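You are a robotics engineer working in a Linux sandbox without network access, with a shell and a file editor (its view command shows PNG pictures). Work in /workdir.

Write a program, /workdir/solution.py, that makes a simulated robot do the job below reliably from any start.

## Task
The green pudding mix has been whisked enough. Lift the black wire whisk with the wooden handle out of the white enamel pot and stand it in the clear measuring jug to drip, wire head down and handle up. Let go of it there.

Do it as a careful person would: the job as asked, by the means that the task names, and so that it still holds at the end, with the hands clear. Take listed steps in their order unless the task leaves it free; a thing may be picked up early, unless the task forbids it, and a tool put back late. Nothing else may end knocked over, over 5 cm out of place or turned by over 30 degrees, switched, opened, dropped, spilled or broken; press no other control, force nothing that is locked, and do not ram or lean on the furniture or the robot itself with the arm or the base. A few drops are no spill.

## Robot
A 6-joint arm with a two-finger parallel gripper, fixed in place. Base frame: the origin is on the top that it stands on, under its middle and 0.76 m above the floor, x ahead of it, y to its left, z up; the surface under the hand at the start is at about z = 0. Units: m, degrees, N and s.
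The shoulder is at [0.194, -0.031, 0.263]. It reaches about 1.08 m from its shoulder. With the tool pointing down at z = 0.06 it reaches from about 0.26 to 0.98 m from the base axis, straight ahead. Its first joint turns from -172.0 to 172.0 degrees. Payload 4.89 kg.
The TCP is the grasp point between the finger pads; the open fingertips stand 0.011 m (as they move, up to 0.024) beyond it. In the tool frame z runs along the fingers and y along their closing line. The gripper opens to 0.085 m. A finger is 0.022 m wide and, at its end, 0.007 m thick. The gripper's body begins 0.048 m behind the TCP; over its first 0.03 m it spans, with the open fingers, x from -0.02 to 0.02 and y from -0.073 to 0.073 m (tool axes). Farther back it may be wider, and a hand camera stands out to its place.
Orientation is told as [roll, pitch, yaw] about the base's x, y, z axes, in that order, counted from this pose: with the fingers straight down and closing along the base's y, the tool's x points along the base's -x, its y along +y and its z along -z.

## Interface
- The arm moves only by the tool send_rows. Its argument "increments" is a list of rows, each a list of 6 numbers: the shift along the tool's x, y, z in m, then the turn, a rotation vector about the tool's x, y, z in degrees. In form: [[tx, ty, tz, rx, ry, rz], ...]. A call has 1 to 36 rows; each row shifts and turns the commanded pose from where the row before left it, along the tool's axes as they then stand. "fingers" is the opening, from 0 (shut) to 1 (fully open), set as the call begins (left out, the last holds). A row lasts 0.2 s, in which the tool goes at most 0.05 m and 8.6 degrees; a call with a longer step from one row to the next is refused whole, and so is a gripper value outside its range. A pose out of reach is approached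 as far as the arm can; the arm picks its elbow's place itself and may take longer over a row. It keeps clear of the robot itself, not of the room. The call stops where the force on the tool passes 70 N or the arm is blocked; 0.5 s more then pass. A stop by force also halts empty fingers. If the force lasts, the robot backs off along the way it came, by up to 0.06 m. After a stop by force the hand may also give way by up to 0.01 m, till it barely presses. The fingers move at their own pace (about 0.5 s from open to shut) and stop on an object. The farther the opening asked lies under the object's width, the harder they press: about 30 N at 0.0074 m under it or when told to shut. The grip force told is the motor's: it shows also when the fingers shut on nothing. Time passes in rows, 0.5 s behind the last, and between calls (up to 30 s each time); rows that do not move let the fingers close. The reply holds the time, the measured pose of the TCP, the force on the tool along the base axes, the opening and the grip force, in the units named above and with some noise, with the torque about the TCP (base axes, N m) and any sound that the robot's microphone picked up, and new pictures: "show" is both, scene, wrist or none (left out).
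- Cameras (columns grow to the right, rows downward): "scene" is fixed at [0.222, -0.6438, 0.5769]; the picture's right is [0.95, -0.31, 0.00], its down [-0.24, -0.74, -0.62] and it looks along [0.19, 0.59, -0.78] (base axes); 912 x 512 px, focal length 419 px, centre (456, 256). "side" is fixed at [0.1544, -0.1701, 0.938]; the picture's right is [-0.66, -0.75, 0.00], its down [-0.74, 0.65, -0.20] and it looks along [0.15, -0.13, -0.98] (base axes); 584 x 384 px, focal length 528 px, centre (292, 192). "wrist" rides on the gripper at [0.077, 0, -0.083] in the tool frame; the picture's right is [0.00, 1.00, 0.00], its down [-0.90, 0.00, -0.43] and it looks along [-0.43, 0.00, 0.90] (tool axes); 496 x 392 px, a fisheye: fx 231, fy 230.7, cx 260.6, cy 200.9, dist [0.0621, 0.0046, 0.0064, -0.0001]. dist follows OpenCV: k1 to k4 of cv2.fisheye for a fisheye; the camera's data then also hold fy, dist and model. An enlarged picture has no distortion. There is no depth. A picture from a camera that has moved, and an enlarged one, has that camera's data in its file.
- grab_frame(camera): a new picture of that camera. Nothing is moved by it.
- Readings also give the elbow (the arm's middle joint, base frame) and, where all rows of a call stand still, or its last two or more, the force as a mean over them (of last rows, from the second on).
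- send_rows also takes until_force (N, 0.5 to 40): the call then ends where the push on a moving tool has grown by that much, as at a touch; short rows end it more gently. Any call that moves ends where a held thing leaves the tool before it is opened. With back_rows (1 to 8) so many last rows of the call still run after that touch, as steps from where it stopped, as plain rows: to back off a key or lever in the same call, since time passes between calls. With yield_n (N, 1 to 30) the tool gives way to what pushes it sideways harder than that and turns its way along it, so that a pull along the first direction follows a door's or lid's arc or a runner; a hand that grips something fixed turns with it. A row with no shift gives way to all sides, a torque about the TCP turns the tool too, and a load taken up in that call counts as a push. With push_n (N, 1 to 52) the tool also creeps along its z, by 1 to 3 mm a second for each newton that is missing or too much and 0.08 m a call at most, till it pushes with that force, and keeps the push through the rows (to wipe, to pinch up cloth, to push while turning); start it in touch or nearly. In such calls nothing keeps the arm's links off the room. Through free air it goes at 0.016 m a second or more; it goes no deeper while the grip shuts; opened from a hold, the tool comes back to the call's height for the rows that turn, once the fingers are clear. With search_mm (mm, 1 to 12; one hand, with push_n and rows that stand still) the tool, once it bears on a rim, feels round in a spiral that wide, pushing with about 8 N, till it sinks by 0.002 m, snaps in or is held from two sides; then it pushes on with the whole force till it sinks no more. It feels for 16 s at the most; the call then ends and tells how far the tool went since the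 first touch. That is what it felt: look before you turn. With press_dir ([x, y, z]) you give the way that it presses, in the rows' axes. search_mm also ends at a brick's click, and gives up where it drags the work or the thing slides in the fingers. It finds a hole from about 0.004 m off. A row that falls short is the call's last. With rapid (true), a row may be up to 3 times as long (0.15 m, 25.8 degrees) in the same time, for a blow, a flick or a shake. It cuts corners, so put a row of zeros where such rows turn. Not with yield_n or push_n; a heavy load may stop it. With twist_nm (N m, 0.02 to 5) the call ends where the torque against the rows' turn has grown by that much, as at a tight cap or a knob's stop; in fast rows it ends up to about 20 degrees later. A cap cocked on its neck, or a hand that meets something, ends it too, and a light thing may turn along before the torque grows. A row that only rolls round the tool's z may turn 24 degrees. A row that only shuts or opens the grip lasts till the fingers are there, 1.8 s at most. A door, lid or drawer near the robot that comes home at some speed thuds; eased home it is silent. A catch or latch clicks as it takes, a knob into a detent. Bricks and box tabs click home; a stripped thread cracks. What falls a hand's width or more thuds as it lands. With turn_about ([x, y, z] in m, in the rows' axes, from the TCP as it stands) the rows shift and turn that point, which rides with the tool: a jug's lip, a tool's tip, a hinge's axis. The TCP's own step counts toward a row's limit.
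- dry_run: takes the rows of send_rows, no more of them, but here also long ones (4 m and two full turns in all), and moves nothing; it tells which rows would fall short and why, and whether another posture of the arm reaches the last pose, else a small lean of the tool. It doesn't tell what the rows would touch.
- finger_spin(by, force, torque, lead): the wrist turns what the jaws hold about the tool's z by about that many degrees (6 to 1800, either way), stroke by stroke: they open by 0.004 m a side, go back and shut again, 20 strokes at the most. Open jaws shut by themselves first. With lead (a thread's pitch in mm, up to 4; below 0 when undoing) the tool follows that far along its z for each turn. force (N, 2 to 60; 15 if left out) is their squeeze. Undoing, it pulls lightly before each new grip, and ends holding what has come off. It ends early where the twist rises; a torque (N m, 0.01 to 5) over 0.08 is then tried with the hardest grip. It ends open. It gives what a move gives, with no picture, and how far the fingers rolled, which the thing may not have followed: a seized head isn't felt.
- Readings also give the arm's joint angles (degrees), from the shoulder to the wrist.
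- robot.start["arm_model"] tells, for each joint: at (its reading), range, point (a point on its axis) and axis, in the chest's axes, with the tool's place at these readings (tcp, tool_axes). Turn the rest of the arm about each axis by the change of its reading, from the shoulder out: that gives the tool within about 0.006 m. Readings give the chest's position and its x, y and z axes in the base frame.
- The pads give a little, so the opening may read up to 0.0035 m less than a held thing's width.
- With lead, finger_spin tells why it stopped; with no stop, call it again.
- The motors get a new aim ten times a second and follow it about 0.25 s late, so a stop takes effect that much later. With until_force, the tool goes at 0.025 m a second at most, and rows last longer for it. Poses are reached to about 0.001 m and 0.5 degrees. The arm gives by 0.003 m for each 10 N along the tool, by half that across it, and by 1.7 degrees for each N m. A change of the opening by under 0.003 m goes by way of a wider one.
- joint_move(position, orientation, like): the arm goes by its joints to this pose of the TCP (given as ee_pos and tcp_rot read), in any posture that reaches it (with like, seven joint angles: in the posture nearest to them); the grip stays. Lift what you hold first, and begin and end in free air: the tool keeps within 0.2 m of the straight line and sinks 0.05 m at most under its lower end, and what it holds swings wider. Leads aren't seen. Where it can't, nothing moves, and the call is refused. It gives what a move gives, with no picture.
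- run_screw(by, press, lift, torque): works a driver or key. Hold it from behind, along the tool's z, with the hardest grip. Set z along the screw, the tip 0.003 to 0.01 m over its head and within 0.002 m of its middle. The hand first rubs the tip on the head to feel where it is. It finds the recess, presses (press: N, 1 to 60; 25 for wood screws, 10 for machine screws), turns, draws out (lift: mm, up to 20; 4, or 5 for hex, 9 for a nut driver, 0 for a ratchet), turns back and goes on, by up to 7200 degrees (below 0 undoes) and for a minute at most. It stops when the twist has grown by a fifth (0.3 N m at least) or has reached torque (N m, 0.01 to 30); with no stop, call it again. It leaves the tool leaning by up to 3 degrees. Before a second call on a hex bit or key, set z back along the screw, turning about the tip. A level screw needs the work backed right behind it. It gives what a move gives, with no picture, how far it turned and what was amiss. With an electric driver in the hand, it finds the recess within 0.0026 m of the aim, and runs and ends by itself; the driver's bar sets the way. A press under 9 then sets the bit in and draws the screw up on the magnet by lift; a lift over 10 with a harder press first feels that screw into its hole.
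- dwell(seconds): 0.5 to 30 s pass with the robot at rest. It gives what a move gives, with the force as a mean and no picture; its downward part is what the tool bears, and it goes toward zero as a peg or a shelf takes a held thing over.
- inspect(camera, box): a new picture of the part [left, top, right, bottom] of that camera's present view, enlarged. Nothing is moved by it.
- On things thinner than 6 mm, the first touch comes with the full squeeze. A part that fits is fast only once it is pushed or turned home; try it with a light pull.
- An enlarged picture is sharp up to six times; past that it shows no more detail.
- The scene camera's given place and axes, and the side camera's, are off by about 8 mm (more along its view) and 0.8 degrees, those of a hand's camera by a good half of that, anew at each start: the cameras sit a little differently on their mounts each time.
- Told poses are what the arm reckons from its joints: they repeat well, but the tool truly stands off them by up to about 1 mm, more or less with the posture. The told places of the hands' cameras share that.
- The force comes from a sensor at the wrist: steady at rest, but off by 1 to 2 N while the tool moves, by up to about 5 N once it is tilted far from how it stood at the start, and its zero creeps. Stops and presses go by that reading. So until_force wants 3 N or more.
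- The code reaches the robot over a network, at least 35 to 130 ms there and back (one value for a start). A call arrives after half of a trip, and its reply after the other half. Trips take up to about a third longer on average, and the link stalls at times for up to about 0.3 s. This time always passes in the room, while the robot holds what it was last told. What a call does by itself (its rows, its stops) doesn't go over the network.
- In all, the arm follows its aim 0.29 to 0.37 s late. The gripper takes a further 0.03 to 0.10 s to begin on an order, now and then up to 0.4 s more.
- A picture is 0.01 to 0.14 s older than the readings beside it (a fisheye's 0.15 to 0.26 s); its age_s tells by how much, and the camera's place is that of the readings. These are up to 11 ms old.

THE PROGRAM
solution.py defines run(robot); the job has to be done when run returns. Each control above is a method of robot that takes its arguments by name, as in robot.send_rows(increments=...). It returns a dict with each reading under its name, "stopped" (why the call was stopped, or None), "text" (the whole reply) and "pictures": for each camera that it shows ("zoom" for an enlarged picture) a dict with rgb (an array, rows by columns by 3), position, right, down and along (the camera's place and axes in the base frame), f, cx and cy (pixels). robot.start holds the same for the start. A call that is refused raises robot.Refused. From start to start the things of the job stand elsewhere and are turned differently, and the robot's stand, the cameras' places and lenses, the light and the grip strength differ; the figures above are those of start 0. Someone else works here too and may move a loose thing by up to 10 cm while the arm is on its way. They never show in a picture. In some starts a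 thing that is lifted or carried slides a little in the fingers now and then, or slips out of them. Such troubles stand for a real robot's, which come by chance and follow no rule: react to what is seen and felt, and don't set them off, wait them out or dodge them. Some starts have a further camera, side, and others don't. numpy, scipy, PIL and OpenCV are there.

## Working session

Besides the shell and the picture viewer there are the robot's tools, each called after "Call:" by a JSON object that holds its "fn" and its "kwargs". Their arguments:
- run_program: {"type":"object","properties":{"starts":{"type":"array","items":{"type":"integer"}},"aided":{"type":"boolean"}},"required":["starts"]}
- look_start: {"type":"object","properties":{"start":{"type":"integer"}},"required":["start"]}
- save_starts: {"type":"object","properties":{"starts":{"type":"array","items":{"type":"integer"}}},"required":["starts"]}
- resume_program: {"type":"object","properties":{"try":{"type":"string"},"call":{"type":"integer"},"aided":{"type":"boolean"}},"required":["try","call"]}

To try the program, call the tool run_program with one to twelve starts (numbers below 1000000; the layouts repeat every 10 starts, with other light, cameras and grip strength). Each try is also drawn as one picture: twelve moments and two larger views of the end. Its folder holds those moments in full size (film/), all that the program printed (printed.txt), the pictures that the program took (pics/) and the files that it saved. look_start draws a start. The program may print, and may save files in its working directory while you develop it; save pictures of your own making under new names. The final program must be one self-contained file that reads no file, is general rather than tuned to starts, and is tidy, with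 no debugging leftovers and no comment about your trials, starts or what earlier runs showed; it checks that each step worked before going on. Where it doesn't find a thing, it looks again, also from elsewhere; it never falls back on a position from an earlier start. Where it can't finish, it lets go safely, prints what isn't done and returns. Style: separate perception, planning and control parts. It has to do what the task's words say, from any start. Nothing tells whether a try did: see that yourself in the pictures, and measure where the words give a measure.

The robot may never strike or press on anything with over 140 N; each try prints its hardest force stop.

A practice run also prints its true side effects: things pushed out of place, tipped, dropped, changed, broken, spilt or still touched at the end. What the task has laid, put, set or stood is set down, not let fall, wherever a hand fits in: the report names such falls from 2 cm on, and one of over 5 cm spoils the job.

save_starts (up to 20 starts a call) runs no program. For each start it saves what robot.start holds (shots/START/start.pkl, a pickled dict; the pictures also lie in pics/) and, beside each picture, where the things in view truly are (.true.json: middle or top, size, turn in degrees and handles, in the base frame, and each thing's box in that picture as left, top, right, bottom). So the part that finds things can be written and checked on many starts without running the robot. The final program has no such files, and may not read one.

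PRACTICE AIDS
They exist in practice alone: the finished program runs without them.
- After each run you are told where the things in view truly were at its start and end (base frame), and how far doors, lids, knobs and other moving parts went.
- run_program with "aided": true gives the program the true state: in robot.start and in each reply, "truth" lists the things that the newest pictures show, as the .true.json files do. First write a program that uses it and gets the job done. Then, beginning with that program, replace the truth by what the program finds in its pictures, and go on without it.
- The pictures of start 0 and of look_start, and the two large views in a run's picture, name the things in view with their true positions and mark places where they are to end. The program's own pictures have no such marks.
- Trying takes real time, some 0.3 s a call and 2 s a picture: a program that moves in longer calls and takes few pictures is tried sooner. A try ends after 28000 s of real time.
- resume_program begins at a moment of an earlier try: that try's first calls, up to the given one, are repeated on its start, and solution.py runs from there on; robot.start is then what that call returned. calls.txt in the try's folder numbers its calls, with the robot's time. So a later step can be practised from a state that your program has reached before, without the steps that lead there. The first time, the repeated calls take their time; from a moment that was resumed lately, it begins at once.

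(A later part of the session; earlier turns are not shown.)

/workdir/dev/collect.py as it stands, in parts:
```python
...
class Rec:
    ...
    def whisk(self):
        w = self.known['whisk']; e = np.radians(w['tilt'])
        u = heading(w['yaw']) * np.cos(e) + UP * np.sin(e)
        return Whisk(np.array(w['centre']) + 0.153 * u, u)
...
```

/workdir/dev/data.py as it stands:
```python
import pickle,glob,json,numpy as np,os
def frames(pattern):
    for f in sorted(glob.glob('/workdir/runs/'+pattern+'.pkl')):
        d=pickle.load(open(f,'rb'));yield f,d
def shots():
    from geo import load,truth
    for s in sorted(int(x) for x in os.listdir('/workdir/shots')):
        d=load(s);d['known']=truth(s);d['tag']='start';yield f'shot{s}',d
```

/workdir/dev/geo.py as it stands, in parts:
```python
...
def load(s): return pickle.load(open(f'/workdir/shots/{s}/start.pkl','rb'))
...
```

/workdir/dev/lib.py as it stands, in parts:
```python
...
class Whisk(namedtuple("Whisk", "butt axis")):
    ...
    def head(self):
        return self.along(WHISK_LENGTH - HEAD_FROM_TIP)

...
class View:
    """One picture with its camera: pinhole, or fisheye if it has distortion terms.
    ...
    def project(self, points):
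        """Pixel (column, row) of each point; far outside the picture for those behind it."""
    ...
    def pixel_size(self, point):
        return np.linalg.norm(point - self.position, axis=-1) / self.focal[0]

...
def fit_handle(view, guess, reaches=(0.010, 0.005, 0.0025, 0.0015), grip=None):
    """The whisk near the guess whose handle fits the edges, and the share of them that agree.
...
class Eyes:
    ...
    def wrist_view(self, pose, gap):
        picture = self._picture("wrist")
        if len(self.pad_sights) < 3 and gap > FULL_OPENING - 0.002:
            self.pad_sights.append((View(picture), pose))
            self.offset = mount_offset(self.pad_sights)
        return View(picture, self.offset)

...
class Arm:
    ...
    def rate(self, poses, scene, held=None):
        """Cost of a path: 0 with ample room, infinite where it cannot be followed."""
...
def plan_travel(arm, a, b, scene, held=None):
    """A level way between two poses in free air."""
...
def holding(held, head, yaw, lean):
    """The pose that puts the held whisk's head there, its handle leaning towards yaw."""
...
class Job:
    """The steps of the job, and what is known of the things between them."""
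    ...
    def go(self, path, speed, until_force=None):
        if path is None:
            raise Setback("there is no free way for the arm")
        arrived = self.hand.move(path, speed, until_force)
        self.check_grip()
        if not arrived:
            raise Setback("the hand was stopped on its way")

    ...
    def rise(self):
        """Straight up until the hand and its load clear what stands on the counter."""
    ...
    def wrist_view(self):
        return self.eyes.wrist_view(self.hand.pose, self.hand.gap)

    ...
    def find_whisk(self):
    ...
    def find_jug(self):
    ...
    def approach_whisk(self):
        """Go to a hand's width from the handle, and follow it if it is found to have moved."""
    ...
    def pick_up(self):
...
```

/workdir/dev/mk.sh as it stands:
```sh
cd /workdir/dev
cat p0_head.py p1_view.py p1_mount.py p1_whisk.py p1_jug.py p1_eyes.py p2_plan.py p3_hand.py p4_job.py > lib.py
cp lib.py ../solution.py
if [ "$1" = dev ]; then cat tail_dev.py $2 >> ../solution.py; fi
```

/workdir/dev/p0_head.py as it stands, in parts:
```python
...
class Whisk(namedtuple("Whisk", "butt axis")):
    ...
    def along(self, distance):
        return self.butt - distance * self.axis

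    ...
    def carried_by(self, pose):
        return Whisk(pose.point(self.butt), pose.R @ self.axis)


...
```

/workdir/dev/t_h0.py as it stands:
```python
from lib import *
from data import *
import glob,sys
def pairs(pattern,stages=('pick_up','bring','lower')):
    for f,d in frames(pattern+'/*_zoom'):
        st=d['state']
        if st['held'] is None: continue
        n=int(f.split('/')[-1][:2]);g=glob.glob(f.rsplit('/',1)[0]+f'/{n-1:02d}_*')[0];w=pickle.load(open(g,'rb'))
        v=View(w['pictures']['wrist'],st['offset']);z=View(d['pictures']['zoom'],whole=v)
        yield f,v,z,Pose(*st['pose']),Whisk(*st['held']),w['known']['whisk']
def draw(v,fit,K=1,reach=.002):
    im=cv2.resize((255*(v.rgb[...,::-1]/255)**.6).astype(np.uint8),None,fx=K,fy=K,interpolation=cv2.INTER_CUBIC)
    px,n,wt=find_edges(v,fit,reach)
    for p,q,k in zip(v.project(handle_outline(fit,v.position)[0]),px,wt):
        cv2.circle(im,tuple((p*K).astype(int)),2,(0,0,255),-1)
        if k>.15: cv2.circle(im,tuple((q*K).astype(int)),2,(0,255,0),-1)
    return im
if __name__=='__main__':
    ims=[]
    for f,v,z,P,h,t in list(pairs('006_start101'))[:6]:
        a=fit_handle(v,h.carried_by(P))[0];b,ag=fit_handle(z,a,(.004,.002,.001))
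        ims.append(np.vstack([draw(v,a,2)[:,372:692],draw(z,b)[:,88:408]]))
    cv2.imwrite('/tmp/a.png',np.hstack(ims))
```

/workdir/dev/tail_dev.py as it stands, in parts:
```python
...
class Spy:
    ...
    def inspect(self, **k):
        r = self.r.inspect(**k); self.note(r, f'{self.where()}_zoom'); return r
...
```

```bash
cd /workdir/runs && sed -n '/pick_up 3/,$p' 007_start109/dev.log | cut -c1-200 | head -70
```

```text
  move pick_up 3 t 27.6 [0.2378, 0.3473, 0.1291] F [0.6, -1.9, 1.2] gap 0.0245  
  move pick_up 20 t 32.2 [0.1673, 0.4035, 0.4431] F [-0.1, 0.1, -1.1] gap 0.0245  
18 held_whisk 0.2s ([-6.1, 0.7, -24.7], 'slant 18.0', 'tip', [86.9, -3.0, 262.6], ('elev 72.2', [9.1, -2.7, -23.1]))
18 plan_placing 0.6s Placing(yaw=-45, lean_to=-45, first_lean=np.float64(17.959360646360754), stand_off=array([0.00958713, 0.10958142, 0.        ]))
  move bring_to_jug 20 t 37.8 [0.5788, 0.2509, 0.4503] F [-0.1, 0.0, -1.4] gap 0.0245  
20 held_whisk 0.3s ([-7.8, -0.4, -27.0], 'slant 18.7', 'tip', [89.2, 1.0, 258.9], ('elev 71.2', [5.2, -5.1, -17.7]))
20 locate_jug 0.1s ([0.519, 0.188], [-1.2, -3.6])
  move lower_into_jug 9 t 40.8 [0.5198, 0.1877, 0.4491] F [1.3, 0.8, -1.6] gap 0.0245  
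22 held_whisk 0.2s ([-7.3, -0.4, -28.2], 'slant 18.3', 'tip', [87.4, 0.6, 258.6], ('elev 89.7', [8.7, -8.6, -13.9]))
22 locate_jug 0.1s ([0.519, 0.189], [-0.7, -3.1])
  move lower_into_jug 6 t 43.0 [0.5199, 0.1878, 0.4472] F [1.4, 0.2, -1.3] gap 0.0245  
  move lower_into_jug 26 t 48.9 [0.5202, 0.1864, 0.3222] F [0.9, -0.2, -1.4] gap 0.0245  
24 held_whisk 0.2s ([-8.1, -0.3, -30.0], 'slant 19.0', 'tip', [90.2, 0.8, 255.6], ('elev 89.3', [7.9, -7.9, -11.8]))
24 locate_jug 0.1s ([0.519, 0.195], [1.3, -0.1])
  move lower_into_jug 5 t 51.0 [0.5203, 0.1864, 0.3003] F [0.7, 0.1, -0.8] gap 0.0245  
  move lower_into_jug 19 t 55.3 [0.5197, 0.1864, 0.2615] F [0.3, 0.2, -0.5] gap 0.0245 stopped in row 19: the force on the tool changed by as much as was asked; the commanded pose now lies on the row'
26 held_whisk 0.1s ([-6.3, -0.6, -28.7], 'slant 17.9', 'tip', [86.4, 1.6, 258.7], ('elev 89.0', [9.2, -9.2, -13.3]))
26 locate_jug 0.1s ([0.517, 0.197], [0.3, -0.1])
PRINT Setback: the whisk did not come to rest on the floor of the jug.
  move rise 13 t 58.9 [0.5189, 0.1862, 0.4474] F [0.9, 0.0, -1.4] gap 0.0245  
26 plan_placing 0.3s Placing(yaw=-45, lean_to=-45, first_lean=np.float64(8.938974666820215), stand_off=array([0.07778175, 0.07778175, 0.        ]))
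  move bring_to_jug 8 t 61.7 [0.6219, 0.2412, 0.454] F [0.4, 0.1, -0.5] gap 0.0245  
28 held_whisk 0.2s ([0.6, -0.3, -13.3], 'slant 14.1', 'tip', [73.9, 2.6, 279.7], ('elev 84.9', [11.2, -10.2, -26.4]))
28 locate_jug 0.1s ([0.517, 0.195], [0.3, -2.1])
  move lower_into_jug 11 t 65.0 [0.5198, 0.1929, 0.4641] F [1.4, 0.3, -1.7] gap 0.0245  
30 held_whisk 0.2s ([0.3, -0.7, -15.9], 'slant 14.5', 'tip', [75.9, 2.0, 276.5], ('elev 89.5', [11.3, -11.0, -21.5]))
30 locate_jug 0.1s ([0.516, 0.193], [-1.2, -3.6])
  move lower_into_jug 6 t 67.3 [0.5207, 0.1932, 0.4617] F [1.0, 0.2, -1.2] gap 0.0245  
  move lower_into_jug 26 t 71.0 [0.5205, 0.1925, 0.3965] F [0.8, -0.2, -1.9] gap 0.0245 stopped in row 16: the force on the tool changed by as much as was asked; the commanded pose now lies on the row
PRINT Setback: the hand was stopped on its way.
  move rise 7 t 73.1 [0.5199, 0.192, 0.4609] F [0.3, -0.1, -2.2] gap 0.0245  
30 plan_placing 0.3s Placing(yaw=-45, lean_to=-45, first_lean=np.float64(14.49775229908733), stand_off=array([0.00958713, 0.10958142, 0.        ]))
  move bring_to_jug 7 t 75.5 [0.5705, 0.2605, 0.4624] F [0.2, -0.6, -1.0] gap 0.0245  
32 held_whisk 0.2s ([-2.2, -0.2, -21.4], 'slant 16.8', 'tip', [85.1, 1.7, 267.7], ('elev 73.3', [4.4, -4.1, -14.9]))
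32 locate_jug 0.1s ([0.518, 0.199], [0.8, 1.4])
  move lower_into_jug 9 t 78.4 [0.5202, 0.1959, 0.4551] F [0.9, 0.2, -1.1] gap 0.0245  
34 held_whisk 0.3s ([2.1, -0.3, -11.3], 'slant 13.6', 'tip', [73.0, 2.9, 282.2], ('elev 86.9', [13.3, -12.0, -23.4]))
34 locate_jug 0.1s ([0.516, 0.194], [-0.7, -4.1])
  move lower_into_jug 6 t 80.7 [0.5206, 0.1954, 0.4658] F [0.8, 0.2, -2.1] gap 0.0245  
  move lower_into_jug 26 t 86.6 [0.5223, 0.1961, 0.3399] F [1.0, 0.1, -1.8] gap 0.0245  
36 held_whisk 0.2s ([-1.5, 0.0, -19.3], 'slant 16.2', 'tip', [82.9, 0.5, 270.7], ('elev 87.1', [8.3, -8.3, -15.8]))
36 locate_jug 0.1s ([0.508, 0.208], [0.3, -1.1])
PRINT Setback: the jug has been moved.
  move rise 9 t 89.5 [0.522, 0.1957, 0.4563] F [0.4, 0.6, -1.8] gap 0.0245  
36 plan_placing 0.3s Placing(yaw=-45, lean_to=-45, first_lean=np.float64(16.242452852662346), stand_off=array([0.00958713, 0.10958142, 0.        ]))
  move bring_to_jug 7 t 91.9 [0.5666, 0.2696, 0.4565] F [0.0, -0.4, -1.1] gap 0.0245  
38 held_whisk 0.2s ([0.9, 0.2, -11.2], 'slant 14.2', 'tip', [74.9, 0.3, 281.6], ('elev 75.9', [6.2, -6.2, -23.8]))
38 locate_jug 0.1s ([0.509, 0.208], [0.8, -0.6])
  move lower_into_jug 9 t 94.8 [0.5124, 0.2056, 0.4655] F [0.9, 0.4, -1.3] gap 0.0245  
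40 held_whisk 0.3s ([2.9, -0.4, -9.6], 'slant 13.0', 'tip', [70.9, 2.6, 284.6], ('elev 88.7', [11.7, -10.8, -22.8]))
40 locate_jug 0.1s ([0.507, 0.207], [-0.7, -2.1])
  move lower_into_jug 6 t 97.2 [0.5128, 0.2056, 0.4669] F [1.0, 0.3, -1.7] gap 0.0245  
  move lower_into_jug 26 t 100.9 [0.5129, 0.2044, 0.3997] F [0.8, -0.2, -1.0] gap 0.0245 stopped in row 16: the force on the tool changed by as much as was asked; the commanded pose now lies on the ro
PRINT Setback: the hand was stopped on its way.
  move rise 7 t 103.0 [0.5131, 0.2045, 0.4676] F [0.0, 0.3, -1.9] gap 0.0245  
40 plan_placing 0.4s Placing(yaw=-45, lean_to=-45, first_lean=np.float64(6.51714818263068), stand_off=array([0.07778175, 0.07778175, 0.        ]))
  move bring_to_jug 8 t 105.7 [0.61, 0.2637, 0.4752] F [0.1, 0.3, -1.2] gap 0.0245  
42 held_whisk 0.2s ([2.0, 0.2, -9.7], 'slant 14.1', 'tip', [75.8, 0.2, 283.2], ('elev 82.0', [8.5, -8.3, -25.0]))
42 locate_jug 0.1s ([0.509, 0.209], [1.3, -0.1])
  move lower_into_jug 11 t 109.0 [0.5123, 0.2061, 0.4679] F [1.0, 0.6, -1.7] gap 0.0245  
44 held_whisk 0.2s ([2.9, -0.5, -8.9], 'slant 13.4', 'tip', [72.9, 2.7, 284.8], ('elev 89.8', [12.1, -10.9, -24.1]))
44 locate_jug 0.1s ([0.508, 0.207], [-0.2, -1.6])
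  move lower_into_jug 6 t 111.3 [0.5128, 0.2059, 0.4687] F [0.9, 0.0, -1.5] gap 0.0245  
  move lower_into_jug 26 t 117.2 [0.514, 0.2058, 0.3436] F [0.9, -0.3, -1.3] gap 0.0245  
46 held_whisk 0.2s ([1.8, -0.1, -13.7], 'slant 14.7', 'tip', [78.2, 0.9, 278.4], ('elev 88.4', [8.9, -9.7, -19.4]))
46 locate_jug 0.1s ([0.5, 0.217], [0.8, -1.6])
PRINT Setback: the jug has been moved.
  move rise 9 t 120.0 [0.5139, 0.2065, 0.4633] F [0.4, 0.2, -2.7] gap 0.0245  
46 plan_placing 0.4s Placing(yaw=-45, lean_to=-45, first_lean=np.float64(7.329463479501552), stand_off=array([0.07778175, 0.07778175, 0.        ]))
  move bring_to_jug 8 t 122.7 [0.6042, 0.2701, 0.47] F [0.2, 0.1, -1.7] gap 0.0245  
```

```bash
cd /workdir/runs && for s in 101 103 106; do echo == $s; sed -n '/pick_up 3/,$p' 007_start$s/dev.log | cut -c1-170 | grep -v sight_jug; done
```

```text
== 101
  move pick_up 3 t 36.4 [0.4392, 0.2081, 0.1318] F [-2.3, -0.5, 0.3] gap 0.0243  
  move pick_up 19 t 40.9 [0.5162, 0.2052, 0.4306] F [0.1, -0.1, -0.7] gap 0.0243  
18 held_whisk 0.1s ([-22.4, 0.1, -28.7], 'slant 36.2', 'tip', [155.8, -1.6, 215.1], ('elev 53.8', [-0.6, 0.1, -2.0]))
18 plan_placing 0.2s Placing(yaw=-90, lean_to=-90, first_lean=np.float64(18.077210354075685), stand_off=array([0.08426489, 0.07070664, 0.        ]))
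  move bring_to_jug 14 t 44.9 [0.3621, 0.2926, 0.4404] F [0.4, -1.1, 0.0] gap 0.0243  
20 held_whisk 0.2s ([-21.7, 0.2, -29.9], 'slant 35.7', 'tip', [154.6, -1.0, 215.3], ('elev 72.2', [-1.1, -0.3, -0.3]))
20 locate_jug 0.1s ([0.28, 0.287], [-0.6, 1.6])
  move lower_into_jug 9 t 48.0 [0.2806, 0.2866, 0.4396] F [0.5, -1.3, 0.0] gap 0.0243  
22 held_whisk 0.2s ([-21.5, -0.1, -28.8], 'slant 35.6', 'tip', [154.5, -1.6, 216.6], ('elev 89.6', [-1.4, -1.4, -1.5]))
22 locate_jug 0.1s ([0.279, 0.285], [-2.1, 0.1])
  move lower_into_jug 6 t 50.4 [0.2808, 0.2868, 0.4401] F [0.5, -1.4, 0.0] gap 0.0243  
  move lower_into_jug 26 t 56.3 [0.2815, 0.2871, 0.3161] F [0.2, -1.3, 0.7] gap 0.0243  
24 held_whisk 0.2s ([-13.7, 0.7, -24.9], 'slant 30.2', 'tip', [138.0, -4.5, 236.2], ('elev 84.3', [-2.5, -11.9, -9.0]))
24 locate_jug 0.1s ([0.279, 0.287], [-2.1, 2.1])
  move lower_into_jug 6 t 58.6 [0.2803, 0.286, 0.3029] F [0.0, -1.4, -0.3] gap 0.0243  
  move lower_into_jug 19 t 62.9 [0.2818, 0.286, 0.2661] F [0.3, -1.1, 0.9] gap 0.0243 stopped in row 18: the force on the tool changed by as much as was asked; the comman
26 held_whisk 0.1s ([-12.2, -0.0, -24.2], 'slant 29.3', 'tip', [135.5, -3.6, 239.2], ('elev 89.3', [-2.3, -11.3, -10.8]))
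26 locate_jug 0.1s ([0.281, 0.297], [-1.1, 3.1])
  move lower_into_jug 6 t 65.2 [0.2816, 0.2862, 0.2674] F [0.3, -1.3, -0.1] gap 0.0243  
  move lean 17 t 69.3 [0.2816, 0.2263, 0.26] F [0.1, -1.3, -0.5] gap 0.0243  
  move let_go 3 t 70.8 [0.2816, 0.2263, 0.26] F [0.1, -1.1, 0.4] gap 0.0405  
  move let_go 3 t 72.5 [0.2816, 0.2263, 0.26] F [-0.1, -1.0, 0.5] gap 0.0853  
  move let_go 13 t 75.8 [0.2796, 0.2531, 0.367] F [-0.1, -1.3, 0.8] gap 0.0853  
27 locate_jug 0.1s ([0.281, 0.297], [-2.1, 0.1])
28 resting_whisk 0.4s ('elev 68.4', [-1.2, -3.9, -6.9], ([0.286, 0.257, 0.141], -90.0, 62))
PRINT Done: the whisk stands in the jug, head down, and the hand is clear.
== 103
  move pick_up 3 t 26.8 [0.4881, -0.0816, 0.1326] F [-0.3, -0.5, 1.0] gap 0.0243  
  move pick_up 20 t 31.5 [0.4561, -0.0041, 0.4473] F [0.1, -0.3, -0.9] gap 0.0243  
16 held_whisk 0.1s ([-17.1, -0.1, -29.5], 'slant 30.4', 'tip', [135.8, -0.4, 230.9], ('elev 59.6', [0.6, -1.3, -1.6]))
16 plan_placing 0.3s Placing(yaw=-90, lean_to=-90, first_lean=np.float64(30.43778918473912), stand_off=array([-0.08426489,  0.07070664,  0.        ]))
  move bring_to_jug 13 t 35.4 [0.4954, -0.2526, 0.423] F [0.2, 0.6, -0.6] gap 0.0243  
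18 held_whisk 0.1s ([-16.3, -0.2, -29.8], 'slant 29.7', 'tip', [133.4, -0.8, 232.6], ('elev 60.3', [-0.8, -2.1, -2.7]))
18 locate_jug 0.1s ([0.579, -0.215], [2.2, -0.2])
  move lower_into_jug 13 t 39.1 [0.5798, -0.2156, 0.4424] F [0.0, 0.6, -0.1] gap 0.0243  
20 held_whisk 0.1s ([-9.6, -1.3, -23.6], 'slant 25.6', 'tip', [120.6, 2.8, 248.8], ('elev 85.8', [1.6, -11.0, -8.9]))
20 locate_jug 0.1s ([0.578, -0.219], [0.7, -3.7])
  move lower_into_jug 6 t 41.4 [0.5801, -0.2169, 0.4511] F [0.0, 1.0, -0.4] gap 0.0243  
  move lower_into_jug 26 t 47.3 [0.5814, -0.2161, 0.3269] F [0.1, 0.5, 0.1] gap 0.0243  
22 held_whisk 0.1s ([-7.0, -0.8, -24.2], 'slant 23.9', 'tip', [115.3, 3.3, 251.9], ('elev 88.4', [0.5, -12.2, -10.2]))
22 locate_jug 0.1s ([0.578, -0.213], [-0.3, 0.3])
  move lower_into_jug 4 t 49.2 [0.5811, -0.2178, 0.308] F [0.0, 0.5, -0.5] gap 0.0243  
  move lower_into_jug 19 t 53.4 [0.5799, -0.2176, 0.2684] F [0.0, 0.7, 0.3] gap 0.0243 stopped in row 18: the force on the tool changed by as much as was asked; the comma
24 held_whisk 0.1s ([-13.2, -0.2, -30.9], 'slant 27.3', 'tip', [125.3, 0.4, 237.5], ('elev 86.3', [0.1, -3.9, -1.7]))
24 locate_jug 0.1s ([0.58, -0.207], [1.7, -0.7])
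  move lower_into_jug 6 t 55.7 [0.5801, -0.2168, 0.2702] F [0.3, 0.7, -1.0] gap 0.0243  
  move lean 17 t 59.8 [0.58, -0.2759, 0.2578] F [-0.1, 1.2, -0.3] gap 0.0243  
  move let_go 3 t 61.3 [0.5799, -0.2759, 0.2578] F [-0.2, 0.5, 0.7] gap 0.0405  
  move let_go 3 t 62.7 [0.5799, -0.2759, 0.2578] F [-0.1, 0.7, 0.5] gap 0.0851  
  move let_go 13 t 66.0 [0.5815, -0.2602, 0.3666] F [0.7, 0.4, -0.3] gap 0.0851  
25 locate_jug 0.1s ([0.58, -0.203], [0.7, -1.7])
26 resting_whisk 0.5s ('elev 69.7', [0.1, -7.3, -5.8], ([0.581, -0.24, 0.14], -86.0, 62))
PRINT Done: the whisk stands in the jug, head down, and the hand is clear.
== 106
  move pick_up 3 t 28.7 [0.587, 0.176, 0.1289] F [0.0, 0.2, 0.8] gap 0.0244  
  move pick_up 20 t 33.3 [0.6528, 0.2065, 0.4423] F [0.1, 0.2, -0.8] gap 0.0244  
18 held_whisk 0.1s ([-27.0, -0.0, -35.5], 'slant 34.6', 'tip', [144.4, -1.3, 213.1], ('elev 55.2', [-1.3, 0.9, -2.7]))
18 plan_placing 0.3s Placing(yaw=-165, lean_to=-165, first_lean=np.float64(17.291488092325284), stand_off=array([0.04648801, 0.09969386, 0.        ]))
  move bring_to_jug 13 t 37.1 [0.4225, 0.0938, 0.4339] F [0.5, 1.0, -0.3] gap 0.0244  
20 held_whisk 0.2s ([-19.5, 0.5, -31.8], 'slant 29.1', 'tip', [127.5, -4.1, 232.0], ('elev 78.1', [-8.9, 0.3, -11.7]))
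20 locate_jug 0.1s ([0.435, 0.012], [4.8, 4.7])
  move lower_into_jug 9 t 39.9 [0.4365, 0.0126, 0.44] F [0.5, 1.2, 0.0] gap 0.0244  
22 held_whisk 0.1s ([-18.8, 0.4, -31.7], 'slant 28.8', 'tip', [126.8, -4.6, 232.8], ('elev 89.5', [-11.0, -0.3, -9.1]))
22 locate_jug 0.1s ([0.431, 0.01], [1.3, 3.2])
  move lower_into_jug 6 t 42.1 [0.4364, 0.0127, 0.4405] F [0.5, 1.5, 0.2] gap 0.0244  
  move lower_into_jug 26 t 45.4 [0.4365, 0.0122, 0.3866] F [0.0, 0.6, 1.0] gap 0.0244 stopped in row 13: the force on the tool changed by as much as was asked; the comman
PRINT Setback: the hand was stopped on its way.
  move rise 6 t 47.2 [0.436, 0.0126, 0.4398] F [0.4, 1.2, -0.4] gap 0.0244  
22 plan_placing 0.3s Placing(yaw=-165, lean_to=-165, first_lean=np.float64(28.848198179715936), stand_off=array([0.04648801, 0.09969386, 0.        ]))
  move bring_to_jug 9 t 49.9 [0.3836, 0.085, 0.4237] F [0.2, 0.1, -0.5] gap 0.0244  
24 held_whisk 0.1s ([-25.5, -0.1, -35.7], 'slant 33.9', 'tip', [142.9, -1.6, 215.0], ('elev 56.0', [-2.4, 1.1, -4.1]))
24 locate_jug 0.1s ([0.435, 0.012], [4.3, 5.2])
  move lower_into_jug 14 t 53.7 [0.4363, 0.0128, 0.4329] F [0.5, 1.3, 0.3] gap 0.0244  
26 held_whisk 0.2s ([-23.9, 0.2, -34.3], 'slant 32.9', 'tip', [140.1, -2.3, 219.2], ('elev 89.1', [-5.7, -0.1, -4.3]))
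26 locate_jug 0.1s None
  move lower_into_jug 6 t 56.3 [0.4359, 0.0126, 0.4343] F [0.6, 1.3, -0.1] gap 0.0244  
  move lower_into_jug 26 t 62.2 [0.4368, 0.0114, 0.3107] F [0.7, 1.4, 0.6] gap 0.0244  
30 held_whisk 0.1s ([-24.5, 0.3, -35.1], 'slant 33.2', 'tip', [140.8, -2.6, 217.6], ('elev 89.6', [-5.1, 0.8, -3.5]))
30 locate_jug 0.1s ([0.434, 0.009], [2.8, 1.7])
  move lower_into_jug 5 t 64.2 [0.4371, 0.0118, 0.2895] F [1.0, 1.7, 1.0] gap 0.0244  
  move lower_into_jug 19 t 67.7 [0.4367, 0.0115, 0.2583] F [0.5, 1.2, 2.2] gap 0.0244 stopped in row 15: the force on the tool changed by as much as was asked; the comman
32 held_whisk 0.1s ([-23.7, 0.2, -34.0], 'slant 32.5', 'tip', [138.6, -2.6, 220.7], ('elev 89.1', [-7.7, -0.1, -5.3]))
32 locate_jug 0.1s None
  move lower_into_jug 6 t 70.3 [0.4364, 0.0114, 0.2597] F [0.7, 1.2, 0.2] gap 0.0244  
  move lean 17 t 74.3 [0.3817, -0.0033, 0.2532] F [0.7, 0.7, -0.1] gap 0.0244  
  move let_go 3 t 75.8 [0.3817, -0.0033, 0.2532] F [0.8, 0.8, 0.5] gap 0.0404  
  move let_go 3 t 77.5 [0.3815, -0.0032, 0.2541] F [0.3, 0.5, 0.2] gap 0.0848  
  move let_go 13 t 80.7 [0.413, 0.0068, 0.3583] F [0.3, 0.5, 0.0] gap 0.0848  
35 locate_jug 0.1s ([0.44, 0.011], [1.8, 3.7])
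36 resting_whisk 0.3s ('elev 69.4', [-5.2, 0.8, -6.2], ([0.401, -0.004, 0.14], -162.0, 63))
PRINT Done: the whisk stands in the jug, head down, and the hand is clear.
```

```bash
cd /workdir/dev && cat > t_h2.py <<'E'
from t_h0 import *
ims=[]
for s,k in ((109,2),(109,4),(101,3),(103,2)):
    L=list(pairs(f'007_start{s}'))
    f,v,z,P,h,t=L[k]
    a=fit_handle(v,h.carried_by(P),grip=P)[0];b,ag=fit_handle(z,a,(.004,.002,.001),P)
    w=cv2.resize(v.rgb[:250,135:383,::-1].astype(np.uint8),None,fx=2,fy=2,interpolation=cv2.INTER_CUBIC)
    ims.append(np.vstack([w,draw(z,b)]))
cv2.imwrite('/tmp/a.png',np.hstack(ims))
E
python3 t_h2.py
```

```text
(no output)
```

View /tmp/a.png

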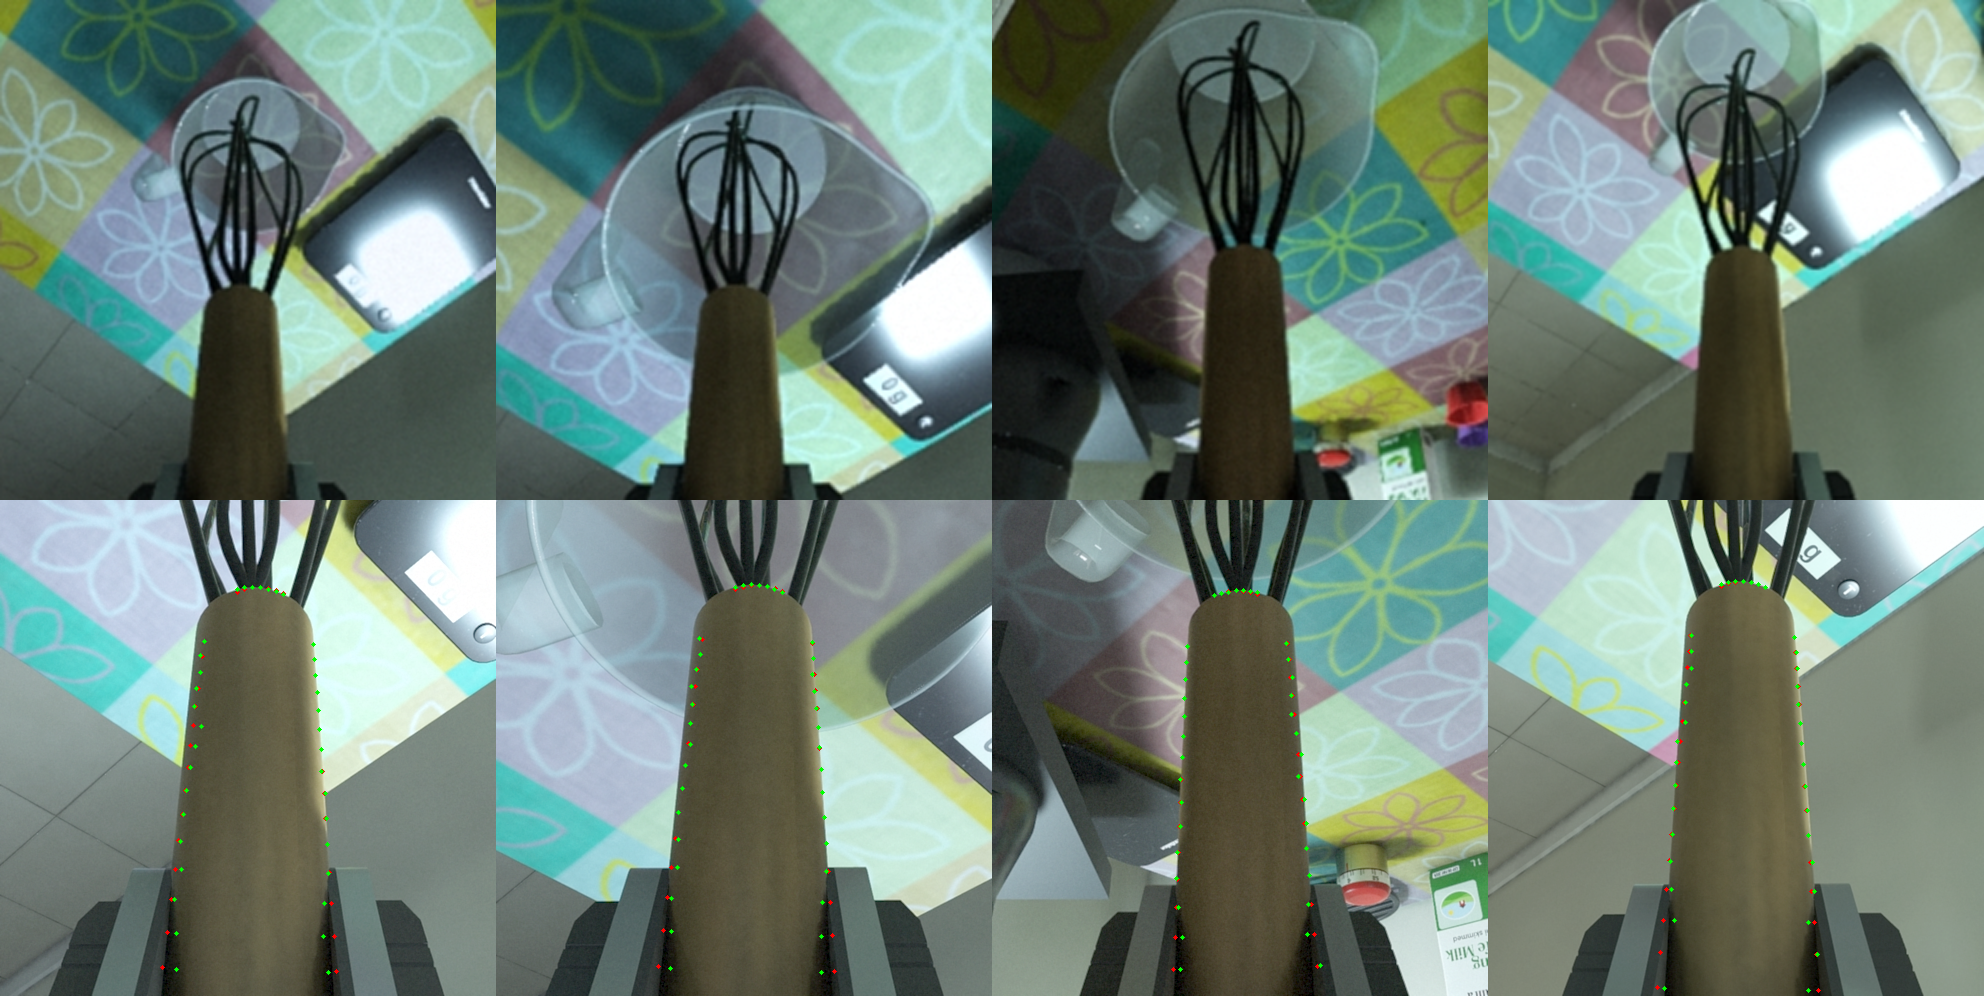

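```bash
cd /workdir/dev && cat > x_head.py <<'E'

def run(robot):
    spy = Spy(robot); job = spy.job = Job(spy)
    job.rise(); job.find_whisk(); job.find_jug(); job.approach_whisk(); job.pick_up()
    sc = View(robot.start['pictures']['scene'])
    out = []
    def shoot(cam, view, whisk):
        px = view.project(whisk.along(np.array([[0.10], [0.31]])))
        m = 0.05 / view.pixel_size(whisk.head)
        lo, hi = px.min(0) - m, px.max(0) + m
        lo = np.clip(lo, 0, view.size - 20); hi = np.clip(hi, 20, view.size)
        r = robot.inspect(camera=cam, box=[int(v) for v in (*lo, *hi)])
        out.append(dict(cam=cam, pic=r['pictures']['zoom'], pose=tuple(job.hand.pose), held=tuple(job.held), offset=job.eyes.offset, truth=[t for t in r.get('truth') or [] if t['name'] == 'whisk']))
    spot = sc.position + 0.40 * sc.axes[2]
    print('spot', spot, sc.position)
    for lean in (0.0, 40.0):
        for yaw in list(range(-180, 180, 24))[::1 if lean == 0 else -1]:
            goal = holding(job.held, spot, yaw, lean)
            if not np.isfinite(job.arm.rate([goal], job.scene, job.held)): continue
            way = plan_travel(job.arm, job.hand.aim, goal, job.scene, job.held)[1]
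            if way is None: continue
            job.go(way, 0.1)
            w = job.held.carried_by(job.hand.pose)
            shoot('scene', sc, w)
            if yaw % 72 == 36: shoot('wrist', job.wrist_view(), w)
            print(lean, yaw)
    pickle.dump(out, open('head.pkl', 'wb'))
E
sh mk.sh dev x_head.py
```

```text
(no output)
```

Call:
{"fn": "run_program", "kwargs": {"starts": [100], "aided": true}}

```text
start 100: the program ran to its end; ended at 160 s after 107 calls; force stops 0; side effects: whisk is still touched; picture: runs/008_start100/film.png
truly, at the start (base frame, m): whisk middle [0.326, -0.075, 0.083], turned -112.0 degrees; jug top [0.242, -0.437, 0.004], turned -94.0 degrees; measuring jug middle [0.241, -0.452, 0.073], turned -94.0 degrees; red pudding cup middle [0.572, -0.388, 0.023], turned -56.0 degrees; orange pudding cup middle [0.576, -0.294, 0.023], turned -73.0 degrees; enamel pot middle [0.33, -0.001, 0.046], turned -90.0 degrees; lid middle [0.455, -0.745, 0.194], turned -115.0 degrees
truly, at the end (base frame, m): whisk middle [0.197, -0.449, 0.301], turned -180.0 degrees; jug top [0.242, -0.437, 0.004], turned -94.0 degrees; measuring jug middle [0.241, -0.452, 0.073], turned -94.0 degrees
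truly, parts that move: agar box flap turns from 0 (shut) to 150 (open) degrees: -0 at the start, -0 to -0 on the way, -0 at the end; kitchen scale tare button slides from 0 (shut) to 2 (open) mm: -0 at the start, -0 to -0 on the way, -0 at the end; dial turns from 0 (shut) to 355 (open) degrees: 0 at the start, 0 to 0 on the way, 0 at the end; agar box flap turns from 0 (shut) to 150 (open) degrees: -0 at the start, -0 to -0 on the way, -0 at the end; agar box flap turns from 0 (shut) to 150 (open) degrees: 110 at the start, 110 to 110 on the way, 110 at the end
spot [ 0.27703542 -0.44894103  0.24688682] [ 0.0558 -0.4987  0.5764]
0.0 -180
0.0 -156
0.0 -132
0.0 -108
0.0 -84
0.0 -60
0.0 -36
0.0 -12
0.0 12
0.0 36
0.0 60
0.0 84
0.0 132
0.0 156
40.0 156
40.0 132
40.0 108
40.0 84
40.0 60
40.0 36
40.0 12
40.0 -12
40.0 -36
40.0 -60
40.0 -84
40.0 -108
40.0 -132
40.0 -156
40.0 -180
```

```bash
cd /workdir/dev && cat > t_w2.py <<'E'
from lib import *
import pickle
D=pickle.load(open('../runs/008_start100/head.pkl','rb'))
if __name__=='__main__':
    for i,d in enumerate(D): print(i,d['cam'],d['pic']['rgb'].shape,round(d['pic']['f']),[(t['centre'],t['yaw'],t['tilt']) for t in d['truth']])
    def cell(d):
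        im=np.asarray(d['pic']['rgb'])[...,::-1];k=480/max(im.shape[:2]);im=cv2.resize(im,None,fx=k,fy=k,interpolation=cv2.INTER_AREA)
        o=np.zeros((480,480,3),np.uint8);o[:im.shape[0],:im.shape[1]]=im[:480,:480];return o
    ids=[0,3,6,10,17,19,22,24,26,29,31,33]
    cs=[cell(D[i]) for i in ids]
    cv2.imwrite('/tmp/a.png',np.vstack([np.hstack(cs[k:k+4]) for k in (0,4,8)]))
E
python3 t_w2.py
```

```text
0 scene (512, 912, 3) 815 [([0.279, -0.448, 0.345], -173.0, 88)]
1 wrist (496, 496, 3) 498 [([0.279, -0.448, 0.345], -173.0, 88)]
2 scene (512, 912, 3) 818 [([0.279, -0.448, 0.345], -159.0, 88)]
3 scene (512, 912, 3) 815 [([0.278, -0.447, 0.345], -124.0, 88)]
4 scene (512, 912, 3) 815 [([0.278, -0.447, 0.345], -108.0, 88)]
5 wrist (496, 496, 3) 501 [([0.277, -0.447, 0.345], -108.0, 88)]
6 scene (512, 912, 3) 815 [([0.277, -0.447, 0.346], -81.0, 88)]
7 scene (512, 912, 3) 815 [([0.276, -0.448, 0.345], -56.0, 88)]
8 scene (512, 912, 3) 811 [([0.276, -0.449, 0.346], -21.0, 88)]
9 wrist (496, 496, 3) 499 [([0.276, -0.449, 0.346], -21.0, 88)]
10 scene (512, 912, 3) 815 [([0.276, -0.45, 0.345], -6.0, 88)]
11 scene (512, 912, 3) 811 [([0.275, -0.45, 0.345], 19.0, 88)]
12 scene (512, 912, 3) 815 [([0.276, -0.451, 0.345], 43.0, 88)]
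13 wrist (496, 496, 3) 499 [([0.276, -0.451, 0.345], 43.0, 88)]
14 scene (512, 912, 3) 811 [([0.277, -0.451, 0.345], 62.0, 88)]
15 scene (512, 912, 3) 815 [([0.278, -0.451, 0.346], 89.0, 88)]
16 scene (512, 912, 3) 815 [([0.279, -0.45, 0.344], 133.0, 88)]
17 scene (512, 912, 3) 815 [([0.279, -0.45, 0.344], 150.0, 88)]
18 scene (512, 912, 3) 1768 [([0.217, -0.421, 0.316], 156.0, 53)]
19 scene (512, 912, 3) 1387 [([0.234, -0.399, 0.316], 132.0, 52)]
20 scene (512, 912, 3) 1038 [([0.258, -0.385, 0.316], 108.0, 52)]
21 wrist (496, 496, 3) 498 [([0.258, -0.385, 0.316], 108.0, 52)]
22 scene (512, 912, 3) 833 [([0.286, -0.373, 0.305], 84.0, 60)]
23 scene (512, 912, 3) 724 [([0.317, -0.384, 0.305], 60.0, 60)]
24 scene (512, 912, 3) 668 [([0.34, -0.404, 0.304], 36.0, 61)]
25 wrist (496, 496, 3) 498 [([0.34, -0.404, 0.304], 36.0, 61)]
26 scene (512, 912, 3) 649 [([0.356, -0.434, 0.301], 13.0, 63)]
27 scene (512, 912, 3) 668 [([0.355, -0.467, 0.302], -11.0, 63)]
28 scene (512, 912, 3) 727 [([0.342, -0.497, 0.301], -35.0, 63)]
29 wrist (496, 496, 3) 499 [([0.342, -0.497, 0.301], -35.0, 63)]
30 scene (512, 912, 3) 845 [([0.317, -0.519, 0.302], -59.0, 63)]
31 scene (512, 912, 3) 1056 [([0.285, -0.53, 0.301], -83.0, 63)]
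32 scene (512, 912, 3) 1420 [([0.253, -0.526, 0.301], -107.0, 63)]
33 wrist (496, 496, 3) 497 [([0.253, -0.526, 0.301], -107.0, 63)]
34 scene (512, 912, 3) 1798 [([0.223, -0.51, 0.301], -131.0, 63)]
35 scene (512, 912, 3) 1667 [([0.204, -0.482, 0.301], -155.0, 63)]
36 scene (512, 912, 3) 1667 [([0.197, -0.449, 0.301], -180.0, 63)]
37 wrist (496, 496, 3) 495 [([0.197, -0.449, 0.301], -180.0, 63)]
```

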